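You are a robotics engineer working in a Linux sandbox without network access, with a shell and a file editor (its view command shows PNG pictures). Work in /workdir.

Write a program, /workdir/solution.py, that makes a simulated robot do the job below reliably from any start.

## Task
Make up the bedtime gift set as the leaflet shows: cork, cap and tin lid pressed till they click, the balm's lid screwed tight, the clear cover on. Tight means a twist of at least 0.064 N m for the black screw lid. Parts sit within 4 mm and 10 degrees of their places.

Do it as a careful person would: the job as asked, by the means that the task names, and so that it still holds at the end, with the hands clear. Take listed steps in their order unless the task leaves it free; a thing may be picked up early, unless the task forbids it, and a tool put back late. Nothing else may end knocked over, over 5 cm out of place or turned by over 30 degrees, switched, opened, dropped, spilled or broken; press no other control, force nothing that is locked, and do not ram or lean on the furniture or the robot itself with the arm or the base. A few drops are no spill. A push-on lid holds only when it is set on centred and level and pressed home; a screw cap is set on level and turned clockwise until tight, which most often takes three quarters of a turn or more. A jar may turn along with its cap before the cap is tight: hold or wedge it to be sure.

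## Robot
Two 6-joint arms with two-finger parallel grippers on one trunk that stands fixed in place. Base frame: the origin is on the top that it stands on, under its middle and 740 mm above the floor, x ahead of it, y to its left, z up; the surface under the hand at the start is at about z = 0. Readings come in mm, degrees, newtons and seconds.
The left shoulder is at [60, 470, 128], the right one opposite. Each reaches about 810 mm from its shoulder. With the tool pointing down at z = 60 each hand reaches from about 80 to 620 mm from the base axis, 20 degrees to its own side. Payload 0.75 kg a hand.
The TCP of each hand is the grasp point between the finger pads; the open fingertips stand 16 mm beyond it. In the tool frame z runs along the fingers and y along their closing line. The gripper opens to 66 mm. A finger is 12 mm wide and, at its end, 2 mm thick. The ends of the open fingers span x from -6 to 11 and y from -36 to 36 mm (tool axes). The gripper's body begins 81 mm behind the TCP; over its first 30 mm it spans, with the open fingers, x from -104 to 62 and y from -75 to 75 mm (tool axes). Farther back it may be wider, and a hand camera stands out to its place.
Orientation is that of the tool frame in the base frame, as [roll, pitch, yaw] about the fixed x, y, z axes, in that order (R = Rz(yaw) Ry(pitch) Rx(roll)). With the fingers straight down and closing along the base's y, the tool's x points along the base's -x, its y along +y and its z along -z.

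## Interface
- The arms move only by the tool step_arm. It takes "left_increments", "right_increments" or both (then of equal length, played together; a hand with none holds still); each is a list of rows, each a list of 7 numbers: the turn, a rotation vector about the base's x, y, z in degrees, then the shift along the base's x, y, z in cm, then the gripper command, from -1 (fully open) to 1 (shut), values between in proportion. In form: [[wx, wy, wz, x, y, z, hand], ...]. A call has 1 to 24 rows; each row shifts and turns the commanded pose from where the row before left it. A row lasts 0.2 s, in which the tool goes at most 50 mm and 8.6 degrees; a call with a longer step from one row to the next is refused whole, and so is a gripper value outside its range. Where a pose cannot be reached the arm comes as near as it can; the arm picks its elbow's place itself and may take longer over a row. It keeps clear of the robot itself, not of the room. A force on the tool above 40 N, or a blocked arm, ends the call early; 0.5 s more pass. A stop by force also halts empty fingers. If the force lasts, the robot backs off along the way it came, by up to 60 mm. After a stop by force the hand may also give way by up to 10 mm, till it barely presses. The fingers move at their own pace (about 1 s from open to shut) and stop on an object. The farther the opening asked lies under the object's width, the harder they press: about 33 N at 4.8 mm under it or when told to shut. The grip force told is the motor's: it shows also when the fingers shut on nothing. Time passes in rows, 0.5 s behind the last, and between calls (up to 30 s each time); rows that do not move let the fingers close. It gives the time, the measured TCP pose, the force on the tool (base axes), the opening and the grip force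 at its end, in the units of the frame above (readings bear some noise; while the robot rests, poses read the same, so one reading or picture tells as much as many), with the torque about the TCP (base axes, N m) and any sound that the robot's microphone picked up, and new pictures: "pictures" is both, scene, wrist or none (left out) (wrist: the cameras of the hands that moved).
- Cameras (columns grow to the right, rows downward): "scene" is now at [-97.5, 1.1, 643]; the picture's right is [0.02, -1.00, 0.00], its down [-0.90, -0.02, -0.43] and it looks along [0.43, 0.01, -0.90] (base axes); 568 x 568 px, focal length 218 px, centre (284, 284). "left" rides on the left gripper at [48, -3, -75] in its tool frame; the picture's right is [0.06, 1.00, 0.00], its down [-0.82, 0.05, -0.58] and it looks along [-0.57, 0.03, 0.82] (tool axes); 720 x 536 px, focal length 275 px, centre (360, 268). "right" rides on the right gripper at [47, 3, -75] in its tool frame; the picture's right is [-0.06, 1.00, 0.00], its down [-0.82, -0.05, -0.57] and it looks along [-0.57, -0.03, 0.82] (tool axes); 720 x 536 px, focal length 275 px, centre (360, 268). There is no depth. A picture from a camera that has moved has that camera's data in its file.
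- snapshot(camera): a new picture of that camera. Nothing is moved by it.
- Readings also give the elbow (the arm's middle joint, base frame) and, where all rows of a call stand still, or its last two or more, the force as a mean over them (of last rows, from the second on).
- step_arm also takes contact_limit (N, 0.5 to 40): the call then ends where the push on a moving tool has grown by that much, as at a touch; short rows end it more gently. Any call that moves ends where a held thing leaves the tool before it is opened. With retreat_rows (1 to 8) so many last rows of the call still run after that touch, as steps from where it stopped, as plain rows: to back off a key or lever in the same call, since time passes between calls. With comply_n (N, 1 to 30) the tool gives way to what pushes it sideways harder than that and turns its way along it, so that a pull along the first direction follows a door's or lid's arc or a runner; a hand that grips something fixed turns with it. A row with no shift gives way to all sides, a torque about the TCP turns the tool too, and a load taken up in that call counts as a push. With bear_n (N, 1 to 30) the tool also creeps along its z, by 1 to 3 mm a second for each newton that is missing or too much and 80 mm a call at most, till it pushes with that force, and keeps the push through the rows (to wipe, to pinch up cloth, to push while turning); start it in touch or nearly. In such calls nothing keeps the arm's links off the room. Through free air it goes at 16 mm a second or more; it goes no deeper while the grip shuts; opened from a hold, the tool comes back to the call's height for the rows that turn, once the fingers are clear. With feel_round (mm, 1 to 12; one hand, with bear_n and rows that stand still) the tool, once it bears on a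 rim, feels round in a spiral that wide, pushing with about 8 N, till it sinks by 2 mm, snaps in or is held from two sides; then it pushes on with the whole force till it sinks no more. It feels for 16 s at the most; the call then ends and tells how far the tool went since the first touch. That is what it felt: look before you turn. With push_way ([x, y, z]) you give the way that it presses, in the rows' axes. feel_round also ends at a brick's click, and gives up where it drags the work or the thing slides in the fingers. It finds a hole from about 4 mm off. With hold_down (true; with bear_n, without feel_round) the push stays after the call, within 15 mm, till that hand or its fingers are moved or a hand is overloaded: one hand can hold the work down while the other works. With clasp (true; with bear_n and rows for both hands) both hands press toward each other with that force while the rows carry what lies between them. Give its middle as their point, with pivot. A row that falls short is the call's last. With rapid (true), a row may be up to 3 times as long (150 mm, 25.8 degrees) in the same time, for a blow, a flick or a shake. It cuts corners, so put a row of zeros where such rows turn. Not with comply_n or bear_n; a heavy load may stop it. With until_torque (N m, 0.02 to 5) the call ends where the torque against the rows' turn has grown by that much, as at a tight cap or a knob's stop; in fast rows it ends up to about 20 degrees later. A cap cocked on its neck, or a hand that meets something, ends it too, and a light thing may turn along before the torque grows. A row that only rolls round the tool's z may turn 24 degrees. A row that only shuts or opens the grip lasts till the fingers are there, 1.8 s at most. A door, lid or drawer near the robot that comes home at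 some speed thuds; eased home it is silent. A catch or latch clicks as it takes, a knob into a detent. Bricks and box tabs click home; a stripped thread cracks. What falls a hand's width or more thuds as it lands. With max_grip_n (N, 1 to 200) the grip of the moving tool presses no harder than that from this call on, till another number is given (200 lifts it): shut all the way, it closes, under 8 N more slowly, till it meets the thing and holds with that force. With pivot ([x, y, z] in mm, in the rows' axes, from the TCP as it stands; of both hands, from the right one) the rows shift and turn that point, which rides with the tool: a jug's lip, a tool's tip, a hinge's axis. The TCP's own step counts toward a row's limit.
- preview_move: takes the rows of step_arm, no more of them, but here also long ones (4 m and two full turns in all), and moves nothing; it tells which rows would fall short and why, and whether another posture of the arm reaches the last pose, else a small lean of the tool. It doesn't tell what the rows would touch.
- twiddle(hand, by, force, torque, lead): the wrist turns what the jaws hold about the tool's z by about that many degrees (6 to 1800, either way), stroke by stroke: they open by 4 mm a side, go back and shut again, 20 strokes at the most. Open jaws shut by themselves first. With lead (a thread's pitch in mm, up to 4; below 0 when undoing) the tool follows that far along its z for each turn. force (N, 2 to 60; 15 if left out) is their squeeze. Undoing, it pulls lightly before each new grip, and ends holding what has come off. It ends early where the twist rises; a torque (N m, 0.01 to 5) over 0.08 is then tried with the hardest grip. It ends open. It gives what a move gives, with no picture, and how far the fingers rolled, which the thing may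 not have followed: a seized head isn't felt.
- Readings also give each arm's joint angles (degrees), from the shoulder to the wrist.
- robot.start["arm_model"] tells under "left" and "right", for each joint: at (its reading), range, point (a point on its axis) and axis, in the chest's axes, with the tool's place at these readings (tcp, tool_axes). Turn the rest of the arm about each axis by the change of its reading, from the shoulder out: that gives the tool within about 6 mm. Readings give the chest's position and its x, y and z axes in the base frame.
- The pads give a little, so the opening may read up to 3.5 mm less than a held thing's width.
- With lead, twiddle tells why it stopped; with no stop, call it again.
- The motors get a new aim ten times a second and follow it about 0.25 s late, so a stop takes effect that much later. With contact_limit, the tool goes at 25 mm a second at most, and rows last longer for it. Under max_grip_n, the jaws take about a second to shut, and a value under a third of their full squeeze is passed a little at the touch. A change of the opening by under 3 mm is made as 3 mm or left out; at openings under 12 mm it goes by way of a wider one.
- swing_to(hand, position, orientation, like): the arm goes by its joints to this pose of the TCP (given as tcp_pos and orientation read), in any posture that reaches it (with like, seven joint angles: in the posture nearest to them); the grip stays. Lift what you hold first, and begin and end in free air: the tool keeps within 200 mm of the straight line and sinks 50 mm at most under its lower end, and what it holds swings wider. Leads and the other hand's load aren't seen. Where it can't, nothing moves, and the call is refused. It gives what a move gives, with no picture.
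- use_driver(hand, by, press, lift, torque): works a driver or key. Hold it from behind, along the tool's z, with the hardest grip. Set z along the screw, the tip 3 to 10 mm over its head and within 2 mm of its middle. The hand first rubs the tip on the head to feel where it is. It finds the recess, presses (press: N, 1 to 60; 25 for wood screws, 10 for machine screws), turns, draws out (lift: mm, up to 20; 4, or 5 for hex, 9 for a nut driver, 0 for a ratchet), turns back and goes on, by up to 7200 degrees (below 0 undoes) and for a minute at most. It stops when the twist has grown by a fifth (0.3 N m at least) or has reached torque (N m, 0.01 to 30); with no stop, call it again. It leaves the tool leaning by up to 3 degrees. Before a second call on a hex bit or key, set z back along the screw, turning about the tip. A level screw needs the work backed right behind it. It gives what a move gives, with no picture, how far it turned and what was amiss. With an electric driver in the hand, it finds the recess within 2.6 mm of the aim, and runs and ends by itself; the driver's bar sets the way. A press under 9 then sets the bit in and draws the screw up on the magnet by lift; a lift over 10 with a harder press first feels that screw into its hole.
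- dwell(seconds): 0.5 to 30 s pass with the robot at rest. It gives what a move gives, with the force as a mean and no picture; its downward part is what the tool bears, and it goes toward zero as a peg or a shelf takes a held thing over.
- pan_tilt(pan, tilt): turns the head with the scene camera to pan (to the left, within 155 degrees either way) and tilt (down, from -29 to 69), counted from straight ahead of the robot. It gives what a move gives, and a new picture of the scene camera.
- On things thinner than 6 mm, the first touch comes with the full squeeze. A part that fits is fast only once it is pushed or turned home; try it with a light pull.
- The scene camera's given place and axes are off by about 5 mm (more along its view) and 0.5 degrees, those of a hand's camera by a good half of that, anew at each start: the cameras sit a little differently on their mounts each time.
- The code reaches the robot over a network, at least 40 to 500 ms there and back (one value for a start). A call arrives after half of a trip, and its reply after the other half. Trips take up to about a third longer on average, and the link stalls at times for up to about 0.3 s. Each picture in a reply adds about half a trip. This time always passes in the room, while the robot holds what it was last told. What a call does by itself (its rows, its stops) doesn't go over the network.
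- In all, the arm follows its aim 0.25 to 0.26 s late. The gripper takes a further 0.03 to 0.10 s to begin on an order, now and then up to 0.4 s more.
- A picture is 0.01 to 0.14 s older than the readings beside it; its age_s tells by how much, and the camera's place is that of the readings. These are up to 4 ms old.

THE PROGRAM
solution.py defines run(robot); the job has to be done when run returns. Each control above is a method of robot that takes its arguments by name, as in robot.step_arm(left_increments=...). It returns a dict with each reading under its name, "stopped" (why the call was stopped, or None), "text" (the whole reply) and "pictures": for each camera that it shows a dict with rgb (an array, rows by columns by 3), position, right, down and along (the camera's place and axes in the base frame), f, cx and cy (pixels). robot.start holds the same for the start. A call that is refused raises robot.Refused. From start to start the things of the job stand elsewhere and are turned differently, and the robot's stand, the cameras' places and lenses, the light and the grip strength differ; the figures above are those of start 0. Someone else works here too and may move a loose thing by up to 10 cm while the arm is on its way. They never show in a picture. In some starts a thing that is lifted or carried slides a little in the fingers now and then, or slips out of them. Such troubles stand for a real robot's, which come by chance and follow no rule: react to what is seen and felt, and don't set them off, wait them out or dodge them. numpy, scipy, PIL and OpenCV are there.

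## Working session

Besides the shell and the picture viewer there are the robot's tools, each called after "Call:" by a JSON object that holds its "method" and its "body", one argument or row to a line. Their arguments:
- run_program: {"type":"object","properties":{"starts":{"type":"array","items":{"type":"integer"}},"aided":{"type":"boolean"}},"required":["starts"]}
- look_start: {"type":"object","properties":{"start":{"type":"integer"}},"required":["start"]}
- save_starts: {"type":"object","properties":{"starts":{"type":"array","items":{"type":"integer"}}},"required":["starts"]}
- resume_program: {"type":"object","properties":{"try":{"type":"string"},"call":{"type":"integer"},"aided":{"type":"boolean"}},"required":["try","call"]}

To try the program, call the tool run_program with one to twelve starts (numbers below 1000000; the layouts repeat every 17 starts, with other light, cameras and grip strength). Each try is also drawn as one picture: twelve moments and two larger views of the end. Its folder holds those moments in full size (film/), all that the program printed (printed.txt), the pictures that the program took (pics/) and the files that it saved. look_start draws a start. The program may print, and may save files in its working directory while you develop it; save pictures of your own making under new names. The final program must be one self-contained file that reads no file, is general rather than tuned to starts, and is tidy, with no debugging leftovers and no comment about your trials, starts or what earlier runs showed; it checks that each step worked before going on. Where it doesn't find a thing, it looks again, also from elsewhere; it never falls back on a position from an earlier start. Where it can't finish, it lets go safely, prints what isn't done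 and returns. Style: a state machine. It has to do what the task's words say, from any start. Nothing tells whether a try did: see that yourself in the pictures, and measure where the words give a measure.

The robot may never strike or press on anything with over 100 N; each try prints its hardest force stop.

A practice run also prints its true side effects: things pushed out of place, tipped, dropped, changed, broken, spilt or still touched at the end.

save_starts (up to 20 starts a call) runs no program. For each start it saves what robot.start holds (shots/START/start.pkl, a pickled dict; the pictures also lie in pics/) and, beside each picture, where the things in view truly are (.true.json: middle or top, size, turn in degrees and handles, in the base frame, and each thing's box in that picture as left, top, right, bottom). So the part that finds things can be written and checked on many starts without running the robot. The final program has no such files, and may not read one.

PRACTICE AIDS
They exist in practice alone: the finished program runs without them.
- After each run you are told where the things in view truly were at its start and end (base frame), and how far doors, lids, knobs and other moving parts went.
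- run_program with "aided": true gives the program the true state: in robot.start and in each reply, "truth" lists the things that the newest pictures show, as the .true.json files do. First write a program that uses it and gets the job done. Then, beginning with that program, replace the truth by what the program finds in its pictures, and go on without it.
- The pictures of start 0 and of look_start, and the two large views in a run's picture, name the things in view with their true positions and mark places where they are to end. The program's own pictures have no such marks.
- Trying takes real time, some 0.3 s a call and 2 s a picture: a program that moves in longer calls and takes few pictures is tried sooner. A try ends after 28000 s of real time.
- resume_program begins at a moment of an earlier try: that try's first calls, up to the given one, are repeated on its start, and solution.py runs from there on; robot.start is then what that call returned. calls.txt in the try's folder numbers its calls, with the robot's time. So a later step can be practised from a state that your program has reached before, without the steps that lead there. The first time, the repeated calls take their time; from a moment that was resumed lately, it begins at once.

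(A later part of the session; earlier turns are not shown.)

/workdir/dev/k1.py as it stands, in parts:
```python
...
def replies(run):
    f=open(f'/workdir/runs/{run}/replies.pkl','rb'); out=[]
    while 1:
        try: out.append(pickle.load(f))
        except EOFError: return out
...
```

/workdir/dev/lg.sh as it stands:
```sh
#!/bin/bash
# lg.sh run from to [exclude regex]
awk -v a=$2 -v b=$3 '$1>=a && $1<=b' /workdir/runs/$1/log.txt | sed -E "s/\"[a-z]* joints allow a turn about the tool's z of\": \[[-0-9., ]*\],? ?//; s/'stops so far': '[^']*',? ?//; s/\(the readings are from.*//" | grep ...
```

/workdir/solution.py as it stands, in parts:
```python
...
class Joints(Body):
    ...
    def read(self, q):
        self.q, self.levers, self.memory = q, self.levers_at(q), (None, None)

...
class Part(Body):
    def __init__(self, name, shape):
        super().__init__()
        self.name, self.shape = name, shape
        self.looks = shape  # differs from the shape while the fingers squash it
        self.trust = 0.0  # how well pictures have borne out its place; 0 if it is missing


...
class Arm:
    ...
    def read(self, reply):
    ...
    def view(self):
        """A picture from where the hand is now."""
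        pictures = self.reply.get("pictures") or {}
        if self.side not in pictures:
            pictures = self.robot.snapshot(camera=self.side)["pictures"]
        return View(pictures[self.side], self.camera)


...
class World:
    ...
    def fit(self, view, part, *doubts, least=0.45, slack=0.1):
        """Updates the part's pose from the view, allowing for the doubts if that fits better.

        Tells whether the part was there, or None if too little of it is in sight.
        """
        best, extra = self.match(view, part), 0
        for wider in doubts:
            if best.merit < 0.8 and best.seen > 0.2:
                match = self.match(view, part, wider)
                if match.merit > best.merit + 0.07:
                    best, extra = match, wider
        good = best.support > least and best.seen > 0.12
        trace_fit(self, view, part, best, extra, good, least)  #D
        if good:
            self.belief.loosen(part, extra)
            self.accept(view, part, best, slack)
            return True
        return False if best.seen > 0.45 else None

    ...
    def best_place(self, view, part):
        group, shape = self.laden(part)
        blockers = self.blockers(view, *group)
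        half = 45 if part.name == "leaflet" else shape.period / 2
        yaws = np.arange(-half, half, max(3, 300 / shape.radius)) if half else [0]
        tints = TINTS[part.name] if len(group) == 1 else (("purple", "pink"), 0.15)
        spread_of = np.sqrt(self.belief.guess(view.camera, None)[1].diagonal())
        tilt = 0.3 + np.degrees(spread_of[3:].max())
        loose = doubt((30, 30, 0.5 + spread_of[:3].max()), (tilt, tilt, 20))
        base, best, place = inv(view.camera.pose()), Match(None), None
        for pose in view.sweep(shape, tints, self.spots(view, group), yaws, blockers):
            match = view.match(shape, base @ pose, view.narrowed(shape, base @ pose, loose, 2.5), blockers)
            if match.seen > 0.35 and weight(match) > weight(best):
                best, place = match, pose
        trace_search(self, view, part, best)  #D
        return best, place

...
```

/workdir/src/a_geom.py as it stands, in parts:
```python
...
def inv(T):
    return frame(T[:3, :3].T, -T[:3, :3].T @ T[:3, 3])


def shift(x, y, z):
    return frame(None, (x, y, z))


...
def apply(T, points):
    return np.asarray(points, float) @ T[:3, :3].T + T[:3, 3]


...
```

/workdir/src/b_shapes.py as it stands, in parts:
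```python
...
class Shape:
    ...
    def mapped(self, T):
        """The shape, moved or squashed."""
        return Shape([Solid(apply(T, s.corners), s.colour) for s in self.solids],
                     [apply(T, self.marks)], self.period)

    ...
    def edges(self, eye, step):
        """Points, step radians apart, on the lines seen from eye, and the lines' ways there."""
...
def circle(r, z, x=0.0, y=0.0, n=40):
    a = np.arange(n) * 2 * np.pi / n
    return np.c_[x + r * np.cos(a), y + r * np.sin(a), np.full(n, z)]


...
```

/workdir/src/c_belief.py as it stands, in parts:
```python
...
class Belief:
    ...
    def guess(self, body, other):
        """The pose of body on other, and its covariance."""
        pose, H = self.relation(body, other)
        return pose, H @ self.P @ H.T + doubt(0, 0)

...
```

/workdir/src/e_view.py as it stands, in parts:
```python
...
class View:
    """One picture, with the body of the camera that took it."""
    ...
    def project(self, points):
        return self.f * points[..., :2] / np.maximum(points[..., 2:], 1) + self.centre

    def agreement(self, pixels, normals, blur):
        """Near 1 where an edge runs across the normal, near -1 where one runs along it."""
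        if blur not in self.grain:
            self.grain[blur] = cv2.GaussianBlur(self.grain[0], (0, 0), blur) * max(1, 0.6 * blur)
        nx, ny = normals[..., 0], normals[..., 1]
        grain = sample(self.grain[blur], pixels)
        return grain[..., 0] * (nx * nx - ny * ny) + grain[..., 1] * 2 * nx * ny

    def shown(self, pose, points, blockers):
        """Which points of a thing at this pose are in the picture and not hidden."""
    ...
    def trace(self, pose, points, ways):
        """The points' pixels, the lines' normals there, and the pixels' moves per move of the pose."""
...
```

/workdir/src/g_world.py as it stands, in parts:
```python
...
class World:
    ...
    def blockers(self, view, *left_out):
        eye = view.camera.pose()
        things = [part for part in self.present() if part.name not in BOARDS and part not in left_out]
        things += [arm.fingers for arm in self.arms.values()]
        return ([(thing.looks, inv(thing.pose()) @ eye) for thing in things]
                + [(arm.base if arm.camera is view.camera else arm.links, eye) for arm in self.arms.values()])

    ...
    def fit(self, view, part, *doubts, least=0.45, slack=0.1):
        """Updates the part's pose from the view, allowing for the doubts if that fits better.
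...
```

```bash
cd /workdir; ls runs; ls runs/013_start0 | head -100 | tr '\n' ' '; W=150 dev/lg.sh 013_start0 0 400 'search|CHECK| fit |map' | head -150
```

```text
002_start1
003_start0
004_start0
005_start0
006_start0
006_start2
007_start0
007_start1
007_start2
008_start0
008_start1
008_start2
008_start3
009_start0
009_start1
009_start13
009_start2
010_start0
010_start1
010_start2
010_start3
011_start0
011_start2
012_start0
013_start0
013_start1
013_start2
013_start3
013_start5
013_start8
calls.txt film film.png log.txt pics printed.txt replies.pkl solution.py state011.pkl state016.pkl state116.pkl state124.pkl state132.pkl state137.pkl state149.pkl state158.pkl state165.pkl v000_1.jpg v000_2.jpg v000_3.jpg v005_4.jpg v006_5.jpg v007_6.jpg v009_7.jpg v010_8.jpg v011_9.jpg v013_0.jpg v014_1.jpg v016_2.jpg v017_3.jpg v019_4.jpg v020_5.jpg v021_6.jpg v022_7.jpg v023_8.jpg v029_9.jpg v030_0.jpg v031_1.jpg v033_2.jpg v039_3.jpg v040_4.jpg v041_5.jpg v043_6.jpg v047_7.jpg v048_8.jpg v049_9.jpg v056_0.jpg v057_1.jpg v059_2.jpg v060_3.jpg v061_4.jpg v062_5.jpg v063_6.jpg v064_7.jpg v065_8.jpg v066_9.jpg v067_0.jpg v072_1.jpg v078_2.jpg v079_3.jpg v080_4.jpg v087_5.jpg v088_6.jpg v090_7.jpg v091_8.jpg v092_9.jpg v093_0.jpg v094_1.jpg v095_2.jpg v096_3.jpg v097_4.jpg v100_5.jpg v102_6.jpg v104_7.jpg v105_8.jpg v106_9.jpg v107_0.jpg v108_1.jpg v109_2.jpg v110_3.jpg v111_4.jpg v114_5.jpg v116_6.jpg v117_7.jpg v118_8.jpg v124_9.jpg v125_0.jpg v127_1.jpg v128_2.jpg v130_3.jpg v132_4.jpg v133_5.jpg v134_6.jpg v137_7.jpg v138_8.jpg v140_9.jpg v141_0.jpg v147_1.jpg v149_2.jpg v150_3.jpg  0 0 STATE survey None
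 11 50 STATE choose None
 11 50 STATE approach foam
 11 50 plan left foam cost 6.61 yaw -15.74 10.29 lean 13.98 spin 0.00 stretch 0.95
 13 57 STATE grasp foam
 14 60 grip err [0.53 -0.44 -1.28 -0.04 -0.24 0.11]
 15 62 closed 21.20 of 26 force 21.10
 16 64 squash 19.13 width 18.80
 16 64 in hand vs plan [0.98 0.64 -0.63 -0.06 -0.7 -0.22] width 18.80
 16 64 STATE carry foam
 17 70 squash 19.13 width 18.80
 17 70 STATE insert foam
 19 76 squash 19.09 width 18.60
 19 76 hover [-1.45 0.48 -29.35 -0.13 3.8 -1.47] over 1.35
 20 78 squash 18.93 width 18.60
 20 78 hover [1.91 1.94 -32.95 1.09 -0.14 0.66] over 4.95
 21 80 squash 19.13 width 18.80
 21 80 hover [0.12 0.89 -32.26 0.96 -0.03 0.13] over 4.26
 22 83 squash 18.98 width 18.80
 22 83 hover [0.09 -2.69 -30.52 0.3 -0.1 -0.18] over 2.52
 23 85 squash 18.78 width 18.60
 23 85 hover [-0.4 0.71 -30.59 1.13 0.39 -0.2] over 2.59
 24 87 !! step_arm {'stopped': 'stopped in row 1 (left hand): the held thing left the tool; the commanded pose is now the measured one', 'stopped in r
 24 87 TROUBLE insert the left arm stopped: stopped in row 1 (left hand): the held thing left the tool; the commanded pose is now the measured one
 24 87 STATE recover foam
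 26 90 STATE approach foam
 29 99 plan right foam cost 2.45 yaw 9.43 9.59 lean 0.02 spin 0.00 stretch 0.86
 30 110 STATE grasp foam
 31 113 grip err [-1.37 -0.23 -0.63 -0.35 -0.22 -0.15]
 32 116 closed 19.70 of 26 force 14.40
 33 118 squash 20.02 width 18.60
 33 118 in hand vs plan [0. 0.01 -0.12 -0.07 0.54 1.62] width 18.60
 33 118 STATE carry foam
 34 121 !! step_arm {'stopped': 'stopped in row 1 (right hand): the held thing left the tool; the commanded pose is now the measured one', 'stopped in
 34 121 TROUBLE carry the right arm stopped: stopped in row 1 (right hand): the held thing left the tool; the commanded pose is now the measured one
 34 121 STATE recover foam
 36 124 STATE approach foam
 39 128 plan right foam cost 4.37 yaw -169.53 -169.61 lean 0.02 spin 0.00 stretch 0.85
 40 141 STATE grasp foam
 41 144 grip err [0.73 1.25 -0.58 0.49 0.16 0.05]
 42 147 closed 20.00 of 26 force 14.90
 43 149 squash 19.91 width 18.80
 43 149 in hand vs plan [0.06 1. 0.03 0.76 -1.34 -3.3] width 18.80
 43 149 STATE carry foam
 44 152 TROUBLE carry the foam has slipped out
 44 152 STATE recover foam
 46 156 STATE approach foam
 47 161 plan right foam cost 5.49 yaw 6.66 6.67 lean 0.01 spin 0.00 stretch 0.86
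 48 170 STATE grasp foam
 49 174 grip err [1.15 -0.94 -2.89 -0.19 -0.22 0.11]
 50 175 grip err [1.47 -1.06 0.51 -0.19 -0.23 -0.]
 51 176 grip err [1.36 -0.27 2.42 -0.09 -0.21 -0.01]
 52 178 grip err [-0.28 2.38 2.67 0.56 0.18 -0.03]
 53 179 grip err [0.52 1.62 2.62 0.4 -0.14 0.08]
 55 182 closed 20.00 of 26 force 14.60
 56 185 squash 19.56 width 18.60
 56 185 in hand vs plan [-0.58 -0.28 1.87 -0.03 -0.25 1.02] width 18.60
 56 185 STATE carry foam
 57 188 squash 19.40 width 18.60
 57 188 STATE insert foam
 59 193 squash 19.40 width 18.60
 59 193 hover [0.77 2.03 -31.28 -0.04 0.34 -0.92] over 3.28
 60 196 squash 19.40 width 18.60
 60 196 hover [1.06 0.45 -32.14 -0.23 0.35 -0.48] over 4.14
 61 198 squash 19.40 width 18.60
 61 198 hover [-1.32 -0.82 -31.98 -0.87 0.56 -0.01] over 3.98
 62 200 squash 19.40 width 18.60
 62 200 hover [-1.05 -0.42 -31.9 -0.48 0.52 0.44] over 3.90
 63 203 squash 19.40 width 18.60
 63 203 hover [0.36 0.22 -31.75 -0.35 0.11 -0.51] over 3.75
 64 205 squash 19.40 width 18.60
 64 205 hover [-0.14 1.48 -32.18 0.06 0.2 -0.19] over 4.18
 65 207 squash 19.40 width 18.60
 65 207 hover [0.1 -0.5 -31.9 -0.12 0.23 0.23] over 3.90
 66 210 squash 19.40 width 18.60
 66 210 hover [1.12 -1.73 -31.66 -0.18 0.08 0.03] over 3.66
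 67 212 squash 19.40 width 18.60
 67 212 hover [0.19 -0.65 -31.62 0.1 0.01 -0.31] over 3.62
 69 217 sunk 9.48 [0.43 -0.04 27.97 -0.52 0.35 0.02] [-4.0, -6.4, 5.0]
 70 219 sunk 6 [-0.18 -0.95 26.76 -0.94 0.61 0.12] [-9.0, -11.5, 4.0]
 71 221 sunk 9 [-0.71 -2.58 17.68 -1.75 1.05 -0.24] [-4.3, -7.3, 0.1]
 72 223 down [-2.6 1.4 -1.07 0.35 0.08 0.44] [3.3, 5.8, 7.2]
 72 223 squash 19.89 width 19.40
 72 223 seen [-2.48 2.28 0.39 -0.84 0.54 -0.92] entry 28.00 ([306.0, -78.0, 16.0], -88.0, 0, [6.0, 27.0])
 73 227 !! step_arm {'stopped': 'stopped in row 5 (right hand): the held thing left the tool; the commanded pose is now the measured one', 'stopped in
 73 227 TROUBLE insert the right arm stopped: stopped in row 5 (right hand): the held thing left the tool; the commanded pose is now the measured one
 73 227 STATE recover foam
 75 229 STATE approach foam
 78 234 plan right foam cost 7.23 yaw -176.39 -176.43 lean 21.02 spin 0.00 stretch 0.77
 79 246 STATE grasp foam
 80 250 grip err [-1.69 0.72 -3.28 0.15 0.93 -0.6]
 81 251 grip err [-1.07 1.59 0.61 0.31 0.15 -0.17]
 82 252 grip err [-1.27 1.5 0.82 0.22 0.04 -0.]
 83 254 grip err [-1.27 1.4 0.82 0.12 0.03 0.16]
 84 255 grip err [-0.57 1.22 0.93 0.03 -0.08 0.23]
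 86 258 closed 29.30 of 26 force 33.10
 87 261 squash 20.61 width 20.90
 87 261 in hand vs plan [1.8 1.12 1.52 0.3 -9.81 -1.85] width 20.90
 87 261 STATE carry foam
 88 264 squash 19.59 width 19.10
 88 264 STATE insert foam
 90 270 squash 18.78 width 18.60
 90 270 hover [-0.94 0.61 -32.92 0.15 -0.01 -0.47] over 4.92
 91 272 squash 18.78 width 18.60
 91 272 hover [-2.01 0.68 -33.04 0.04 0.23 0.13] over 5.04
 92 275 squash 18.82 width 18.80
 92 275 hover [-1.18 -0.8 -34.36 -1.15 -0.16 0.53] over 6.36
 93 277 squash 19.44 width 18.80
 93 277 hover [-0.4 -0.87 -34.79 -0.82 0.32 -0.19] over 6.79
 94 280 squash 18.96 width 19.10
 94 280 hover [-0.62 -0.37 -35.05 -0.69 0.43 -0.3] over 7.05
 95 282 squash 18.96 width 19.10
 95 282 hover [-0.69 0.3 -34.92 -0.35 0.17 -0.22] over 6.92
 96 285 squash 18.98 width 18.80
 96 285 hover [-1.23 -0.31 -35.32 -0.43 0.34 -0.73] over 7.32
 97 287 squash 19.28 width 19.10
 97 287 hover [-0.14 -0.01 -35.06 -0.45 0.12 -0.23] over 7.06
 98 290 sunk 12.06 [-0.29 -0.66 22.94 -0.91 0.7 0.83] [-1.5, -1.5, 3.1]
 99 294 down [3.09 2.17 4.16 0.75 -0.76 -0.78] [3.0, 1.4, 12.6]
100 295 down [4.06 3.85 3.11 0.92 -1.13 1.07] [2.6, 2.7, 17.1]
100 295 squash 20.32 width 20.30
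100 295 seen [-1.95 9.92 -1.94 0.76 -2.17 -1.45] entry 28.00 ([301.0, -82.0, 18.0], -88.0, 3, [1.0, 34.0])
102 302 squash 19.44 width 18.80
102 302 hover [-4.18 5.79 -26.87 0.87 5.69 -2.1] over -1.13
104 308 squash 20.07 width 18.80
104 308 hover [0.28 0.16 -31.69 -0.18 1.18 2.04] over 3.69
105 310 squash 20.07 width 18.80
105 310 hover [1.13 -0.15 -31.91 -0.76 0.39 -0.43] over 3.91
106 312 squash 19.91 width 18.80
106 312 hover [-0.25 -0.22 -31.98 -0.85 0.55 -0.26] over 3.98
107 315 squash 19.91 width 18.80
107 315 hover [-0.8 -0.53 -32.76 -0.99 0.49 -0.04] over 4.76
108 317 squash 20.07 width 18.80
108 317 hover [-0.76 -0.14 -32.82 -0.71 0.74 0.45] over 4.82
109 320 squash 20.07 width 18.80
109 320 hover [0.17 -0.15 -32.78 -0.83 0.45 -0.32] over 4.78
110 322 squash 20.07 width 18.80
110 322 hover [0.78 1.03 -33.1 -0.52 0.4 -0.02] over 5.10
111 324 squash 20.07 width 18.80
111 324 hover [-0.58 -1.66 -32.5 -1.08 0.73 0.16] over 4.50
113 329 sunk 9.54 [-1.32 -0.95 22.7 -0.32 0.35 0.01] [-5.4, -8.6, 0.2]
114 332 down [0.33 1.14 -0.53 -0.06 0.1 0.24] [0.6, 2.3, 9.9]
114 332 squash 19.87 width 18.60
114 332 seen [0.48 1.13 -0.2 -0.09 0.22 0.42] entry 28.00 ([300.0, -84.0, 16.0], -90.0, 0, [6.0, 26.0])
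114 332 STATE release foam
115 335 STATE inspect foam
116 338 RESULT foam True [-0.16 0.12 0.23 -0.06 0.35 -0.15] ([297.0, -78.0, 16.0], -92.0, 0, [6.0, 26.0]) box ([298.0, -78.0, 17.0], -92.0, 0, [0.0, 3
116 338 STATE choose foam
116 338 STATE approach salts jar
116 338 plan right salts jar cost 2.64 yaw 35.24 42.52 lean 0.04 spin 0.00 stretch 0.90
```

View /workdir/start0/pics/000_scene.png

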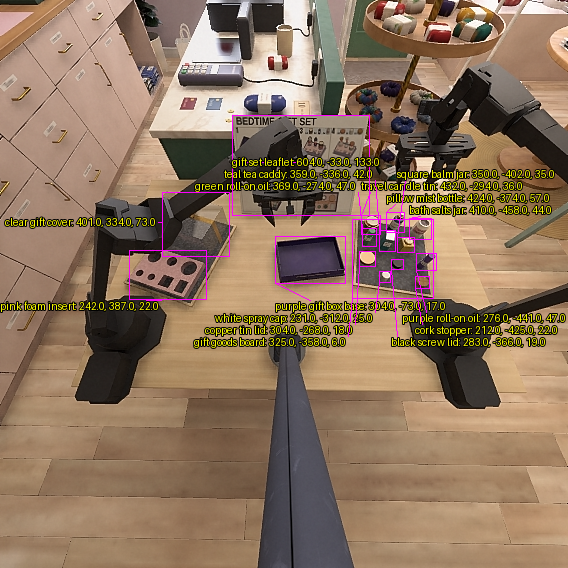

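```bash
cd /workdir; W=150 dev/lg.sh 013_start0 116 400 'search|CHECK|map' | head -130
```

```text
116 338 fit box ok s0.78 v0.62 u13 [0.05 3.25 0.83 -0.18 -0.18 -0.37]
116 338 fit foam ok s0.86 v0.56 u0 [-0.18 0.13 0.25 -0.08 0.35 -0.16]
116 338 RESULT foam True [-0.16 0.12 0.23 -0.06 0.35 -0.15] ([297.0, -78.0, 16.0], -92.0, 0, [6.0, 26.0]) box ([298.0, -78.0, 17.0], -92.0, 0, [0.0, 3
116 338 STATE choose foam
116 338 STATE approach salts jar
116 338 plan right salts jar cost 2.64 yaw 35.24 42.52 lean 0.04 spin 0.00 stretch 0.90
117 345 fit goods board ok s0.99 v0.28 u1 [0.93 0.1 -0.42 0. -0.17 0.02]
117 345 fit mist bottle ok s0.74 v0.38 u3 [-0.09 1.44 -0.18 0.11 0.1 0.07]
117 345 fit salts jar ok s0.95 v1.00 u3 [0.1 0.76 0.64 -0.02 -0.12 0.05]
117 345 fit balm jar ok s0.92 v1.00 u1 [0.24 0.62 -0.04 0.11 0.02 0.02]
117 345 fit tin lid ok s0.83 v1.00 u3 [-0.19 1.11 0.39 0.04 0.04 -0.11]
117 345 fit tea caddy ok s0.65 v0.78 u9 [-0.62 0.75 0.73 -0.24 -0.02 0.1]
117 345 fit screw lid ok s0.58 v1.00 u19 [-0.2 0.73 -1.87 -0.01 -0.17 0.01]
117 345 STATE grasp salts jar
118 349 fit salts jar ok s0.82 v1.00 u2 [0.64 0.08 0.2 0.09 -0.07 -0.03]
118 349 grip err [1.76 0.84 -0.97 0.07 0.08 -0.42]
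119 351 grip err [2.43 -0.37 2.26 0.1 -0.48 0.08]
120 352 grip err [1.53 -0.39 2.45 0.12 -0.34 0.07]
121 353 grip err [1.03 -0.39 2.25 0.12 -0.34 0.08]
122 354 grip err [-0.86 -0.51 0.53 0.12 0.01 -0.22]
123 356 closed 40.90 of 42 force 32.40
124 358 fit salts jar ok s0.83 v1.00 u0 [-0.24 0.25 -0.17 0.07 0.05 -0.04]
124 358 in hand vs plan [-1.01 -0.23 0.39 0.09 0.07 -0.04] width 40.90
124 358 STATE carry salts jar
125 363 fit salts jar ok s0.81 v1.00 u0 [-0.06 -0.02 0.02 -0.02 0.02 0.02]
125 363 fit box ok s0.75 v0.39 u1 [-0.4 0.55 0.22 -0.04 -0.03 0.12]
125 363 fit foam ok s0.82 v0.39 u0 [0.02 0.01 0.01 0.02 -0.08 0.13]
125 363 STATE insert salts jar
127 368 fit salts jar ok s0.81 v1.00 u0 [-0.03 -0.02 -0. -0.02 0.02 -0.09]
127 368 fit box ok s0.68 v0.34 u1 [0.24 -0.04 0.18 -0.11 -0.04 0.06]
127 368 fit foam ok s0.77 v0.36 u1 [0.17 -0.03 0.11 -0.04 -0.05 0.06]
127 368 hover [0.73 1.05 -24.75 0.03 0.01 0.] over 4.75
128 371 fit salts jar ok s0.82 v1.00 u0 [-0.01 -0.01 0. -0.01 -0. -0.03]
128 371 fit box ok s0.68 v0.35 u2 [-0.25 0.13 -0.02 -0.02 -0.01 -0.02]
128 371 fit foam ok s0.75 v0.37 u1 [-0.23 0.09 0.01 0.01 -0.01 -0.02]
128 371 hover [0.28 0.38 -26.44 -0.1 0.14 0.] over 6.44
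129 374 sunk 11.44 [-0.27 -0.41 14.26 -0.68 0.36 0.01] [-3.6, -6.0, -0.6]
130 376 down [-0.44 -1.02 -0.01 -0.04 -0.13 -0.05] [6.0, 8.4, 13.8]
130 376 fit salts jar ok s0.79 v0.82 u0 [-0.02 0.04 0.03 0.04 0.01 -0.05]
130 376 fit box ok s0.64 v0.27 u2 [0.19 0.12 -0.14 -0.12 -0.01 -0.08]
130 376 fit foam ok s0.73 v0.28 u1 [0.17 0.03 -0.12 -0.06 0.01 -0.06]
130 376 seen [-0.73 -1.02 0.21 0.05 -0.12 -0.04] entry 20.00 ([331.0, -15.0, 38.0], -92.0, 0, [6.0, 70.0])
130 376 STATE release salts jar
131 379 STATE inspect salts jar
132 381 fit box ok s0.68 v0.55 u1 [0.05 0.36 0.22 0.04 -0.02 0.]
132 381 fit foam ok s0.83 v0.42 u0 [0.01 -0.07 0.11 0.02 -0. 0.01]
132 381 fit salts jar ok s0.96 v0.82 u2 [0.08 -0.53 0.43 0.36 -0.73 -0.01]
132 381 RESULT salts jar True [0.05 -0.5 0.4 0.32 -0.73 -0.] ([331.0, -14.0, 38.0], -92.0, 0, [6.0, 70.0]) box ([298.0, -77.0, 17.0], -92.0, 0, [0.0, 
132 381 STATE choose salts jar
132 381 STATE approach mist bottle
132 381 plan right mist bottle cost 2.06 yaw 35.16 42.65 lean 0.05 spin 0.00 stretch 0.82
133 386 fit goods board ok s0.98 v0.36 u2 [-0.06 0.82 -0.62 0.16 -0.04 -0.07]
133 386 fit candle tin ok s0.74 v0.53 u6 [-0.39 1.62 0.33 -0.09 0.02 0.2]
133 386 fit balm jar ok s0.96 v0.49 u1 [-0.15 -0.16 0.13 -0.09 -0.01 -0.05]
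133 386 fit tin lid ok s0.79 v1.00 u3 [0.05 -0.88 0.35 0.01 0.01 0.28]
133 386 fit box ok s0.63 v0.35 u5 [0.91 1.42 0.28 0.05 0.02 -0.06]
133 386 fit mist bottle ok s0.68 v1.00 u1 [-0.29 -0.28 -0.07 -0.03 -0. -0.02]
133 386 fit green roll-on ok s0.69 v1.00 u3 [-0.61 -0.3 -0.08 0.15 -0.06 0.02]
133 386 fit tea caddy ok s0.62 v1.00 u4 [0. -0.54 0.4 0.08 0.13 0.05]
133 386 STATE grasp mist bottle
134 391 fit mist bottle ok s0.60 v1.00 u0 [0.16 0.17 -0.05 -0.03 -0.02 -0.01]
134 391 grip err [-1.04 0.21 -4.58 -0.34 0.34 0.24]
135 392 grip err [0.65 0.59 0.44 -0.26 0.04 0.22]
136 395 closed 30.70 of 32 force 32.20
137 397 fit mist bottle ok s0.55 v0.95 u3 [0.75 0.97 0.91 -0.07 -0.08 -0.19]
137 397 in hand vs plan [2. -0.22 1.25 -0.1 -0.16 -0.18] width 30.70
137 397 STATE carry mist bottle
138 402 fit mist bottle ok s0.52 v0.95 u2 [0.07 -0.24 0.02 -0.17 -0.04 0.27]
138 402 fit box ok s0.73 v0.50 u5 [-0.54 -0.88 0.7 -0.33 -0.01 -0.13]
138 402 fit foam ok s0.85 v0.51 u2 [-0.18 -0.11 0.26 -0.16 -0.06 -0.02]
138 402 STATE insert mist bottle
140 407 fit mist bottle ok s0.58 v0.95 u0 [-0.04 0.01 -0.01 0.02 0.03 0.16]
140 407 fit box ok s0.68 v0.46 u2 [0.31 0.36 -0.02 -0.04 0.01 -0.09]
140 407 fit foam ok s0.81 v0.49 u1 [0.17 0.26 0.05 0.01 -0.01 -0.03]
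140 407 hover [0.63 2.44 -25.27 0.19 -0.1 0.] over 5.27
141 409 fit mist bottle ok s0.58 v0.95 u0 [-0.02 -0.01 -0.01 -0.02 0.02 0.16]
141 409 fit box ok s0.68 v0.47 u1 [-0.03 -0.14 0. -0.06 -0. -0.07]
141 409 fit foam ok s0.81 v0.49 u1 [-0.08 -0.16 0.07 -0.01 -0.01 -0.02]
141 409 hover [0.55 1.69 -25.82 0.11 -0.04 0.] over 5.82
142 411 hover [-0.67 -1.8 -26.33 -0.64 0.18 -0.] over 6.33
143 413 hover [-0.49 -0.97 -26.38 -0.29 0.39 -0.] over 6.38
144 414 hover [0.21 -0.8 -26.25 -0.23 0.18 -0.] over 6.25
145 416 hover [0.66 0.2 -26.44 -0.07 0.03 -0.] over 6.44
146 418 sunk 11.44 [-1.46 -1.47 12.99 -1.25 0.93 0.36] [-4.8, -7.1, -2.0]
147 420 down [0.14 0.3 -1.4 -0.11 0.08 -0.2] [1.8, 0.7, 11.2]
147 420 fit mist bottle ok s0.54 v0.72 u1 [-0.14 -0.19 0.06 -0.09 0.07 0.07]
147 420 fit box ok s0.61 v0.41 u4 [-0.19 -0.47 -0.09 -0.01 -0.04 0.23]
147 420 fit foam ok s0.78 v0.44 u2 [-0.12 -0.23 -0.07 -0.01 0.01 0.22]
147 420 seen [0.22 0.45 -1.24 -0.17 0.16 -0.35] entry 20.00 ([331.0, -77.0, 51.0], -92.0, 0, [6.0, 96.0])
147 420 STATE release mist bottle
148 424 STATE inspect mist bottle
149 426 fit box ok s0.60 v0.67 u0 [0.02 -0.18 0.06 -0.08 -0.05 -0.13]
149 426 fit foam ok s0.86 v0.50 u3 [-0.46 -0.11 0.32 0.01 -0.05 0.19]
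149 426 fit mist bottle ok s0.71 v0.79 u2 [0.08 -0.58 -0.48 -0.57 0.08 -0.01]
149 426 RESULT mist bottle True [0.06 -0.54 -0.46 -0.55 0.09 0.] ([331.0, -77.0, 51.0], -92.0, 0, [6.0, 96.0]) box ([298.0, -77.0, 17.0], -92.0, 0, [0
149 426 STATE choose mist bottle
149 426 STATE approach candle tin
149 426 plan right candle tin cost 2.52 yaw 34.87 42.88 lean 0.03 spin 0.00 stretch 0.73
150 431 fit goods board ok s0.99 v0.29 u0 [-0.21 0.49 -0.04 0.07 0.01 -0.06]
150 431 fit tea caddy ok s0.85 v0.27 u6 [0. -0.18 0.15 0.33 0.17 -0.23]
150 431 fit box ok s0.67 v0.37 u3 [0.39 0.87 -0.88 -0.11 -0.08 -0.01]
150 431 fit green roll-on ok s0.65 v1.00 u6 [-0.06 -0.55 1.05 0.06 0.11 0.]
150 431 fit candle tin ok s0.61 v1.00 u2 [0.05 0.15 0.4 -0.05 0.03 -0.11]
150 431 fit tin lid ok s0.67 v0.22 u1 wide [-3.23 0.56 -0.04 0.01 -0.01 1.51]
150 431 STATE grasp candle tin
151 435 fit candle tin ok s0.62 v1.00 u2 [0.38 0.14 0.24 -0.13 0.1 0.2]
151 435 grip err [0.34 0.49 -3.47 -0.38 0.28 0.37]
152 436 grip err [0.8 2.18 2.83 0.3 -0.34 0.27]
153 438 grip err [1. 1.67 2.83 0.31 -0.35 -0.03]
154 439 grip err [1.59 -0.46 2.41 0.38 -0.28 -0.03]
155 440 grip err [-0.48 -1.68 0.8 0.01 0.06 -0.03]
157 443 closed 48.70 of 50 force 32.40
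158 445 fit candle tin ok s0.63 v1.00 u0 [-0.08 -0.06 -0.31 -0.24 -0.02 0.2]
158 445 in hand vs plan [-1.36 -0.15 0.21 -0.18 -0.19 0.19] width 48.70
158 445 STATE carry candle tin
159 449 fit candle tin ok s0.62 v1.00 u0 [-0.03 -0.05 0. -0.04 0.03 0.04]
159 449 fit box ok s0.59 v0.55 u1 [0.04 -0.3 0.13 -0.01 -0.06 -0.1]
159 449 fit foam ok s0.89 v0.44 u2 [-0.36 -0.16 0.2 -0.08 0.1 0.01]
159 449 STATE insert candle tin
161 455 fit candle tin ok s0.66 v1.00 u0 [-0.05 -0.04 0.05 -0.04 0.06 -0.01]
161 455 fit box ok s0.61 v0.52 u0 [0.19 -0.13 0.04 -0.01 -0.03 -0.05]
161 455 fit foam ok s0.81 v0.40 u1 [-0.03 -0.06 0.08 -0.06 0.03 0.05]
161 455 hover [-0.04 -0.26 -25.33 -0.15 0.09 0.] over 5.33
162 458 sunk 10.33 [-0.45 -0.57 16.46 -0.89 0.72 -0.31] [-0.8, -0.2, 3.1]
163 460 down [0.39 -0.47 -0.68 -0.12 -0.02 0.33] [0.6, 1.2, 10.5]
163 460 fit candle tin ok s0.61 v0.82 u0 [0.07 0.01 -0.03 -0.03 -0.04 0.03]
163 460 fit box ok s0.58 v0.44 u2 [0.31 -0.1 -0.19 0.02 -0.09 0.]
163 460 fit foam ok s0.75 v0.36 u0 [0.11 0.04 -0.06 -0.06 -0.03 0.04]
163 460 seen [0.2 -0.47 -0.63 -0.09 -0.02 0.34] entry 20.00 ([324.0, -143.0, 30.0], -91.0, 0, [6.0, 54.0])
163 460 STATE release candle tin
```

```bash
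cd /workdir; for s in 3 8; do echo == $s; W=150 dev/lg.sh 013_start$s 0 400 'search|CHECK|map| fit |squash|STATE' | awk '/salts/{p=1} p' | head -48; done
```

```text
== 3
 39 151 plan right salts jar cost 2.82 yaw 47.38 65.65 lean 0.00 spin 0.00 stretch 0.92
 41 160 grip err [-0.1 2.04 -0.14 0.02 -0.07 0.2]
 42 161 grip err [-0.19 0.86 0.85 0.02 -0.08 0.21]
 43 163 closed 40.90 of 42 force 32.10
 44 165 in hand vs plan [0.56 0.29 0.85 0. -0.01 -0.52] width 40.90
 47 174 hover [0.3 1.49 -24.68 0.32 0.11 0.] over 4.68
 48 176 hover [0.9 -0.35 -24.69 -0.12 -0.08 0.] over 4.69
 49 178 hover [-0.16 -0.76 -24.97 -0.34 0.13 0.] over 4.97
 50 180 sunk 9.97 [0.01 -0.61 15.41 -0.69 0.44 -0.34] [-2.8, -3.7, 0.9]
 51 182 down [0.61 0.92 -0.21 0.2 -0.14 0.38] [5.7, 13.8, 14.5]
 51 182 seen [0.22 0.97 -0.26 -0.01 0.06 0.48] entry 20.00 ([300.0, 10.0, 38.0], -68.0, 0, [6.0, 70.0])
 53 186 RESULT salts jar True [0.28 0.64 0.3 -0.15 -0.02 -0.] ([300.0, 10.0, 38.0], -68.0, 0, [6.0, 70.0]) box ([294.0, -63.0, 17.0], -69.0, 0, [0.0, 
 53 186 plan right mist bottle cost 2.09 yaw 47.42 65.79 lean 0.04 spin 0.00 stretch 0.86
 55 196 grip err [-0.94 -1.39 -3.79 -0.57 0.24 0.12]
 56 198 grip err [0.08 -0.05 0.65 0.16 -0.02 -0.07]
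 57 199 closed 30.80 of 32 force 32.10
 58 201 in hand vs plan [0.41 0.11 0.83 0.61 0.08 0.02] width 30.80
 61 210 hover [2.01 1.41 -25.22 0.26 0.02 -0.] over 5.22
 62 212 hover [-0.69 0.43 -25.2 -0.11 0.34 -0.] over 5.20
 63 214 hover [0.4 -0.17 -25.5 -0.21 -0.04 -0.] over 5.50
 64 216 sunk 10.50 [0.13 -0.19 14.93 -0.56 0.51 0.44] [-0.6, -1.3, 2.9]
 65 218 down [1.73 0.29 -1.65 -0.17 -0.19 0.1] [3.4, 4.7, 11.3]
 65 218 seen [0.83 0.09 -1.58 -0.04 -0.05 0.13] entry 20.00 ([327.0, -50.0, 51.0], -70.0, 0, [6.0, 96.0])
 67 223 RESULT mist bottle True [1.73 -0.45 -0.35 -0.1 -0.51 -0.] ([327.0, -50.0, 51.0], -70.0, 0, [6.0, 96.0]) box ([294.0, -63.0, 17.0], -69.0, 0, [
 67 223 plan right candle tin cost 3.49 yaw -40.44 -24.27 lean 0.04 spin 0.00 stretch 0.79
 69 234 grip err [0.07 -0.65 -4.64 0.11 -0.04 0.23]
 70 235 grip err [0.67 -0.41 0.65 -0.18 0.4 -0.1]
 71 237 closed 48.60 of 50 force 32.50
 72 239 in hand vs plan [0.82 0.02 1.12 -0.39 -0.3 0.29] width 48.60
 75 247 hover [1.01 1.47 -24.15 0.02 -0.24 -0.] over 4.15
 76 249 hover [-0.08 1.36 -24.4 0.02 0.01 -0.] over 4.40
 77 251 hover [-1.41 -0.84 -24.76 -0.51 0.26 -0.] over 4.76
 78 253 hover [0.39 -0.21 -24.75 -0.29 0.05 -0.] over 4.75
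 79 255 sunk 9.75 [-1.02 -0.88 14.51 -0.82 0.68 0.18] [-4.8, -6.5, -0.1]
 80 256 down [1.48 -0. -0.34 0.03 -0.27 0.11] [1.6, 2.6, 9.0]
 80 256 seen [1.25 -0.14 -0.28 0.12 -0.2 0.06] entry 20.00 ([346.0, -112.0, 30.0], -72.0, 1, [6.0, 55.0])
 82 261 RESULT candle tin True [0.18 0.13 -0.69 0.04 1.41 -0.] ([346.0, -112.0, 30.0], -72.0, 0, [6.0, 54.0]) box ([294.0, -63.0, 17.0], -69.0, 0, [0.
 82 261 TROUBLE approach no grip on the tin lid leaves room for the hand
 84 264 TROUBLE approach no grip on the tin lid leaves room for the hand
 86 266 TROUBLE approach no grip on the tin lid leaves room for the hand
 88 268 TROUBLE approach no grip on the tin lid leaves room for the hand
 90 270 TROUBLE approach no grip on the tin lid leaves room for the hand
 92 272 TROUBLE approach no grip on the tin lid leaves room for the hand
 94 275 TROUBLE approach no grip on the tin lid leaves room for the hand
== 8
 94 290 plan right salts jar cost 2.71 yaw 44.49 61.27 lean 0.00 spin 0.00 stretch 0.89
 96 302 grip err [2.58 0.66 -0.74 -0.41 -0.13 0.01]
 97 303 grip err [3.27 1.57 1.34 0.08 -0.36 -0.09]
 98 305 grip err [-0.14 0.29 1.38 0.09 -0.22 -0.08]
 99 307 closed 40.90 of 42 force 28.80
100 309 in hand vs plan [-0.14 0.26 1.4 -0.04 0.22 -0.33] width 40.90
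104 322 hover [1.38 2.79 -25.83 0.15 0.02 0.] over 5.83
105 325 hover [0.56 0.04 -26.79 -0.41 0.03 0.] over 6.79
106 328 sunk 11.79 [-0.13 0.15 16.66 -0.11 0.29 -0.13] [1.1, 2.0, 4.0]
107 330 down [-0.47 -0.04 -0.22 0.14 -0.07 0.11] [1.0, 4.6, 10.8]
107 330 seen [-0.47 -0.33 0.05 0.08 -0.02 -0.01] entry 20.00 ([261.0, 12.0, 38.0], -73.0, 0, [6.0, 70.0])
109 335 RESULT salts jar True [-0.06 0.07 0.22 0.18 -0.27 -0.] ([261.0, 12.0, 38.0], -72.0, 0, [6.0, 70.0]) box ([250.0, -59.0, 17.0], -73.0, 0, [0.0,
109 335 plan right mist bottle cost 2.70 yaw -30.66 -13.79 lean 0.04 spin 0.00 stretch 0.82
110 342 plan right mist bottle cost 2.11 yaw 44.41 61.21 lean 0.07 spin 0.00 stretch 0.82
112 353 grip err [-1.08 1.01 -5.32 -0.63 0.32 0.16]
113 354 grip err [-0.21 0.01 0.06 -0.15 -0.05 0.16]
114 356 closed 30.70 of 32 force 29.40
115 359 in hand vs plan [0.51 0.09 0.25 0.66 -0.16 -0.] width 30.70
118 369 hover [1.31 1.92 -23.99 0. -0.03 0.] over 3.99
119 372 hover [-0.21 -0.69 -24.25 -0.46 0.34 0.] over 4.25
120 375 sunk 9.25 [-1.28 -0.05 15.68 -0.7 0.25 0.09] [-4.6, -7.5, -0.8]
121 377 down [0.63 1.19 -1.25 0.22 0.07 0.45] [0.4, 1.5, 3.8]
121 377 seen [-0.01 1.42 -1.29 0.49 0.13 0.48] entry 20.00 ([283.0, -48.0, 51.0], -73.0, 1, [6.0, 96.0])
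123 382 RESULT mist bottle True [1. 0.06 -0.18 -0.15 -0.63 -0.] ([283.0, -48.0, 51.0], -73.0, 0, [6.0, 96.0]) box ([250.0, -59.0, 17.0], -73.0, 0, [0.
123 382 plan right candle tin cost 2.55 yaw 44.34 61.14 lean 0.03 spin 0.00 stretch 0.74
125 391 grip err [0.82 -0.91 -2.18 -0.11 -0.02 0.19]
126 393 grip err [0.82 -1.32 0.61 -0.11 -0.02 0.19]
127 394 grip err [0.43 -0.32 1.3 -0.04 -0.1 0.29]
128 396 closed 48.70 of 50 force 26.00
129 398 in hand vs plan [0.59 0.14 2.3 -0.15 -0.13 0.12] width 48.70
132 408 hover [0.36 0.44 -25.47 -0.07 0.07 0.] over 5.47
133 412 sunk 10.47 [-1.62 -1.26 15.81 -0.99 0.69 -0.28] [-2.5, -4.2, -0.2]
134 414 down [-0.58 -0.96 -0.49 0.03 -0.11 0.38] [-1.5, -1.1, 10.9]
134 414 seen [0.21 -0.82 -0.48 -0.1 0.01 0.38] entry 20.00 ([298.0, -113.0, 30.0], -73.0, 0, [6.0, 54.0])
136 420 RESULT candle tin True [0.29 -0.48 -0.97 0.16 0.21 0.] ([298.0, -113.0, 30.0], -73.0, 0, [6.0, 54.0]) box ([250.0, -59.0, 17.0], -73.0, 0, [0.
136 420 TROUBLE approach no grip on the tin lid leaves room for the hand
138 424 TROUBLE approach no grip on the tin lid leaves room for the hand
140 427 TROUBLE approach no grip on the tin lid leaves room for the hand
142 430 TROUBLE approach no grip on the tin lid leaves room for the hand
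144 433 TROUBLE approach no grip on the tin lid leaves room for the hand
146 436 TROUBLE approach no grip on the tin lid leaves room for the hand
148 438 TROUBLE approach no grip on the tin lid leaves room for the hand
```

```bash
cd /workdir; ls runs/013_start0/pics | head -30 | tr '\n' ' '; head -25 runs/013_start0/calls.txt | cut -c1-200; cat dev/k1.py
```

```text
000_left.json 000_left.png 000_right.json 000_right.png 000_scene.json 000_scene.png 006_scene.json 006_scene.png 007_left.json 007_left.png 008_left.json 008_left.png 012_right.json 012_right.png 013_right.json 013_right.png 015_right.json 015_right.png 018_left.json 018_left.png 019_left.json 019_left.png 022_left.json 022_left.png 023_left.json 023_left.png 026_left.json 026_left.png 028_left.json 028_left.png 1 8.5 s step_arm
2 9.5 s swing_to
3 11.6 s step_arm
4 12.6 s swing_to
5 13.9 s pan_tilt
6 16.9 s step_arm
7 30.7 s step_arm
8 35.9 s step_arm
9 38.2 s step_arm
10 45.1 s step_arm
11 49.7 s step_arm
12 54.0 s step_arm
13 56.7 s step_arm
14 59.7 s step_arm
15 62.0 s step_arm
16 64.1 s step_arm
17 70.3 s step_arm
18 73.2 s step_arm
19 75.9 s step_arm
20 78.2 s step_arm
21 80.5 s step_arm
22 82.8 s step_arm
23 85.0 s step_arm
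24 86.8 s step_arm
25 88.0 s step_arm
import sys,pickle
def replies(run):
    f=open(f'/workdir/runs/{run}/replies.pkl','rb'); out=[]
    while 1:
        try: out.append(pickle.load(f))
        except EOFError: return out
if __name__=='__main__':
  for run in sys.argv[1:]:
    s=''
    for n,name,k,r in replies(run):
        side='left' if 'left_increments' in k else 'right' if 'right_increments' in k else None
        if side and 'time_s' in r and r[side+'_grip_width']<27 and n<64 and k[side+'_increments'][-1][6]>.3:
            s+=f" {n}:{r['time_s']:.0f}s {r[side+'_grip_width']}/{r[side+'_gripper_force']}"+('!' if r['stopped'] else '')
    print(run,s[:700])
```

```bash
cd /workdir; cat > dev/ld.py <<'EOF'
"""load a run's own code, checkpoints and pictures"""
import sys,pickle,json,glob,os,io,numpy as np,cv2
from k1 import replies
def code(path):
    G={'__name__':'sol'}; exec(compile(open(path).read(),path,'exec'),G); return G
class Replay:
    class Refused(Exception): pass
    def __init__(s,run):
        s.run=run; A=replies(run); s.R={n:r for n,_,_,r in A}; s.calls={n:(name,k) for n,name,k,_ in A}; s.truth={}
        files=sorted({int(os.path.basename(f).split('_')[0]) for f in glob.glob(f'/workdir/runs/{run}/pics/*.png')})[1:]
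        withpic=[n for n,name,k,_ in A if name in ('snapshot','pan_tilt') or k.get('pictures','none')!='none']
        if len(files)!=len(withpic): print('picture count differs',len(files),len(withpic))
        s.file=dict(zip(withpic,files)); s.file[0]=0
    def reply(s,n):
        r=dict(s.R[n]); r['pictures']={}
        for f in glob.glob(f'/workdir/runs/{s.run}/pics/{s.file[n]:03d}_*.png') if n in s.file else []:
            p=json.load(open(f[:-3]+'json')); p['rgb']=cv2.imread(f)[...,::-1].copy(); r['pictures'][f[:-4].split('_')[-1]]=p
        return r
def load(run,n,G=None):
    G=G or code(f'/workdir/runs/{run}/solution.py'); rb=Replay(run)
    job=G['restore'](open(f'/workdir/runs/{run}/state{n:03d}.pkl','rb').read(),rb)
    for k in ('note','trace_fit','trace_search'): G[k]=lambda *a:None
    return G,job,rb
EOF
cd dev; python3 -c "
from ld import *
G,job,rb=load('013_start0',16)
print(list(rb.file.items())[:20]); r=rb.reply(16); print(r['pictures'].keys(), [k for k in r['pictures']['left']])
"; ls ../runs/013_start3/*.pkl
```

```text
[(5, 6), (6, 7), (7, 8), (9, 12), (10, 13), (11, 15), (13, 18), (14, 19), (16, 22), (17, 23), (19, 26), (20, 28), (21, 29), (22, 30), (23, 32), (24, 33), (29, 40), (30, 41), (31, 43), (33, 46)]
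dict_keys(['left']) ['position', 'right', 'down', 'along', 'f', 'cx', 'cy', 'age_s', 'rgb']
../runs/013_start3/replies.pkl
../runs/013_start3/state011.pkl
../runs/013_start3/state016.pkl
../runs/013_start3/state039.pkl
../runs/013_start3/state044.pkl
../runs/013_start3/state053.pkl
../runs/013_start3/state058.pkl
../runs/013_start3/state067.pkl
../runs/013_start3/state072.pkl
../runs/013_start3/state082.pkl
```

```bash
cd /workdir/dev; cat > a1.py <<'EOF'
from ld import *
from scipy.optimize import least_squares
import sys
run,n=sys.argv[1],int(sys.argv[2])
G,job,rb=load(run,n); globals().update({k:v for k,v in G.items() if not k.startswith('__') and k!='run'})
w=job.world; arm=job.arm; part=job.part
view=View(rb.reply(n)['pictures'][arm.side],arm.camera)
pose=w.belief.guess(part,view.camera)[0]; bl=w.blockers(view,part)
grip=np.array(job.fit.point)
def shape(p):
    A=np.eye(4); A[0,0]=p[0]; A[1,1]=p[1]; A[2,2]=p[2]
    return part.shape.mapped(shift(*grip)@A@shift(*-grip))
def pts(sh,P):
    points,ways=sh.edges(inv(P)[:3,3],4/view.f); k=view.shown(P,points,bl); return points[k],ways[k]
res=[]
for sx in np.arange(.7,1.31,.025):
  for sy in np.arange(.6,1.0,.0125):
    p,wy=pts(shape((sx,sy,1)),pose); px,nm,_=view.trace(pose,p,wy)
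    res.append((view.agreement(px,nm,2).mean(),sx,sy))
res.sort(reverse=True); print(np.array(res[:6]),arm.width)
_,sx,sy=res[0]
im=cv2.resize((255*(view.rgb/255.)**.75).astype(np.uint8)[...,::-1],None,fx=2,fy=2,interpolation=cv2.INTER_CUBIC)
p,wy=pts(shape((sx,sy,1)),pose)
for u in view.project(apply(pose,p))*2+.5: cv2.circle(im,tuple(np.int32(u*16)),20,(0,255,0),-1,cv2.LINE_AA,4)
cv2.imwrite('/tmp/a1.png',im)
EOF
python3 a1.py 013_start3 16; python3 a1.py 013_start0 16
```

```text
[[ 0.53  1.03  0.75]
 [ 0.52  1.03  0.74]
 [ 0.51  1.    0.74]
 [ 0.51  1.    0.75]
 [ 0.46  1.05  0.75]
 [ 0.45  0.98  0.74]] 18.5
[[ 0.59  1.05  0.74]
 [ 0.57  1.    0.72]
 [ 0.57  1.    0.74]
 [ 0.57  1.03  0.74]
 [ 0.57  1.03  0.72]
 [ 0.56  1.05  0.72]] 18.8
```

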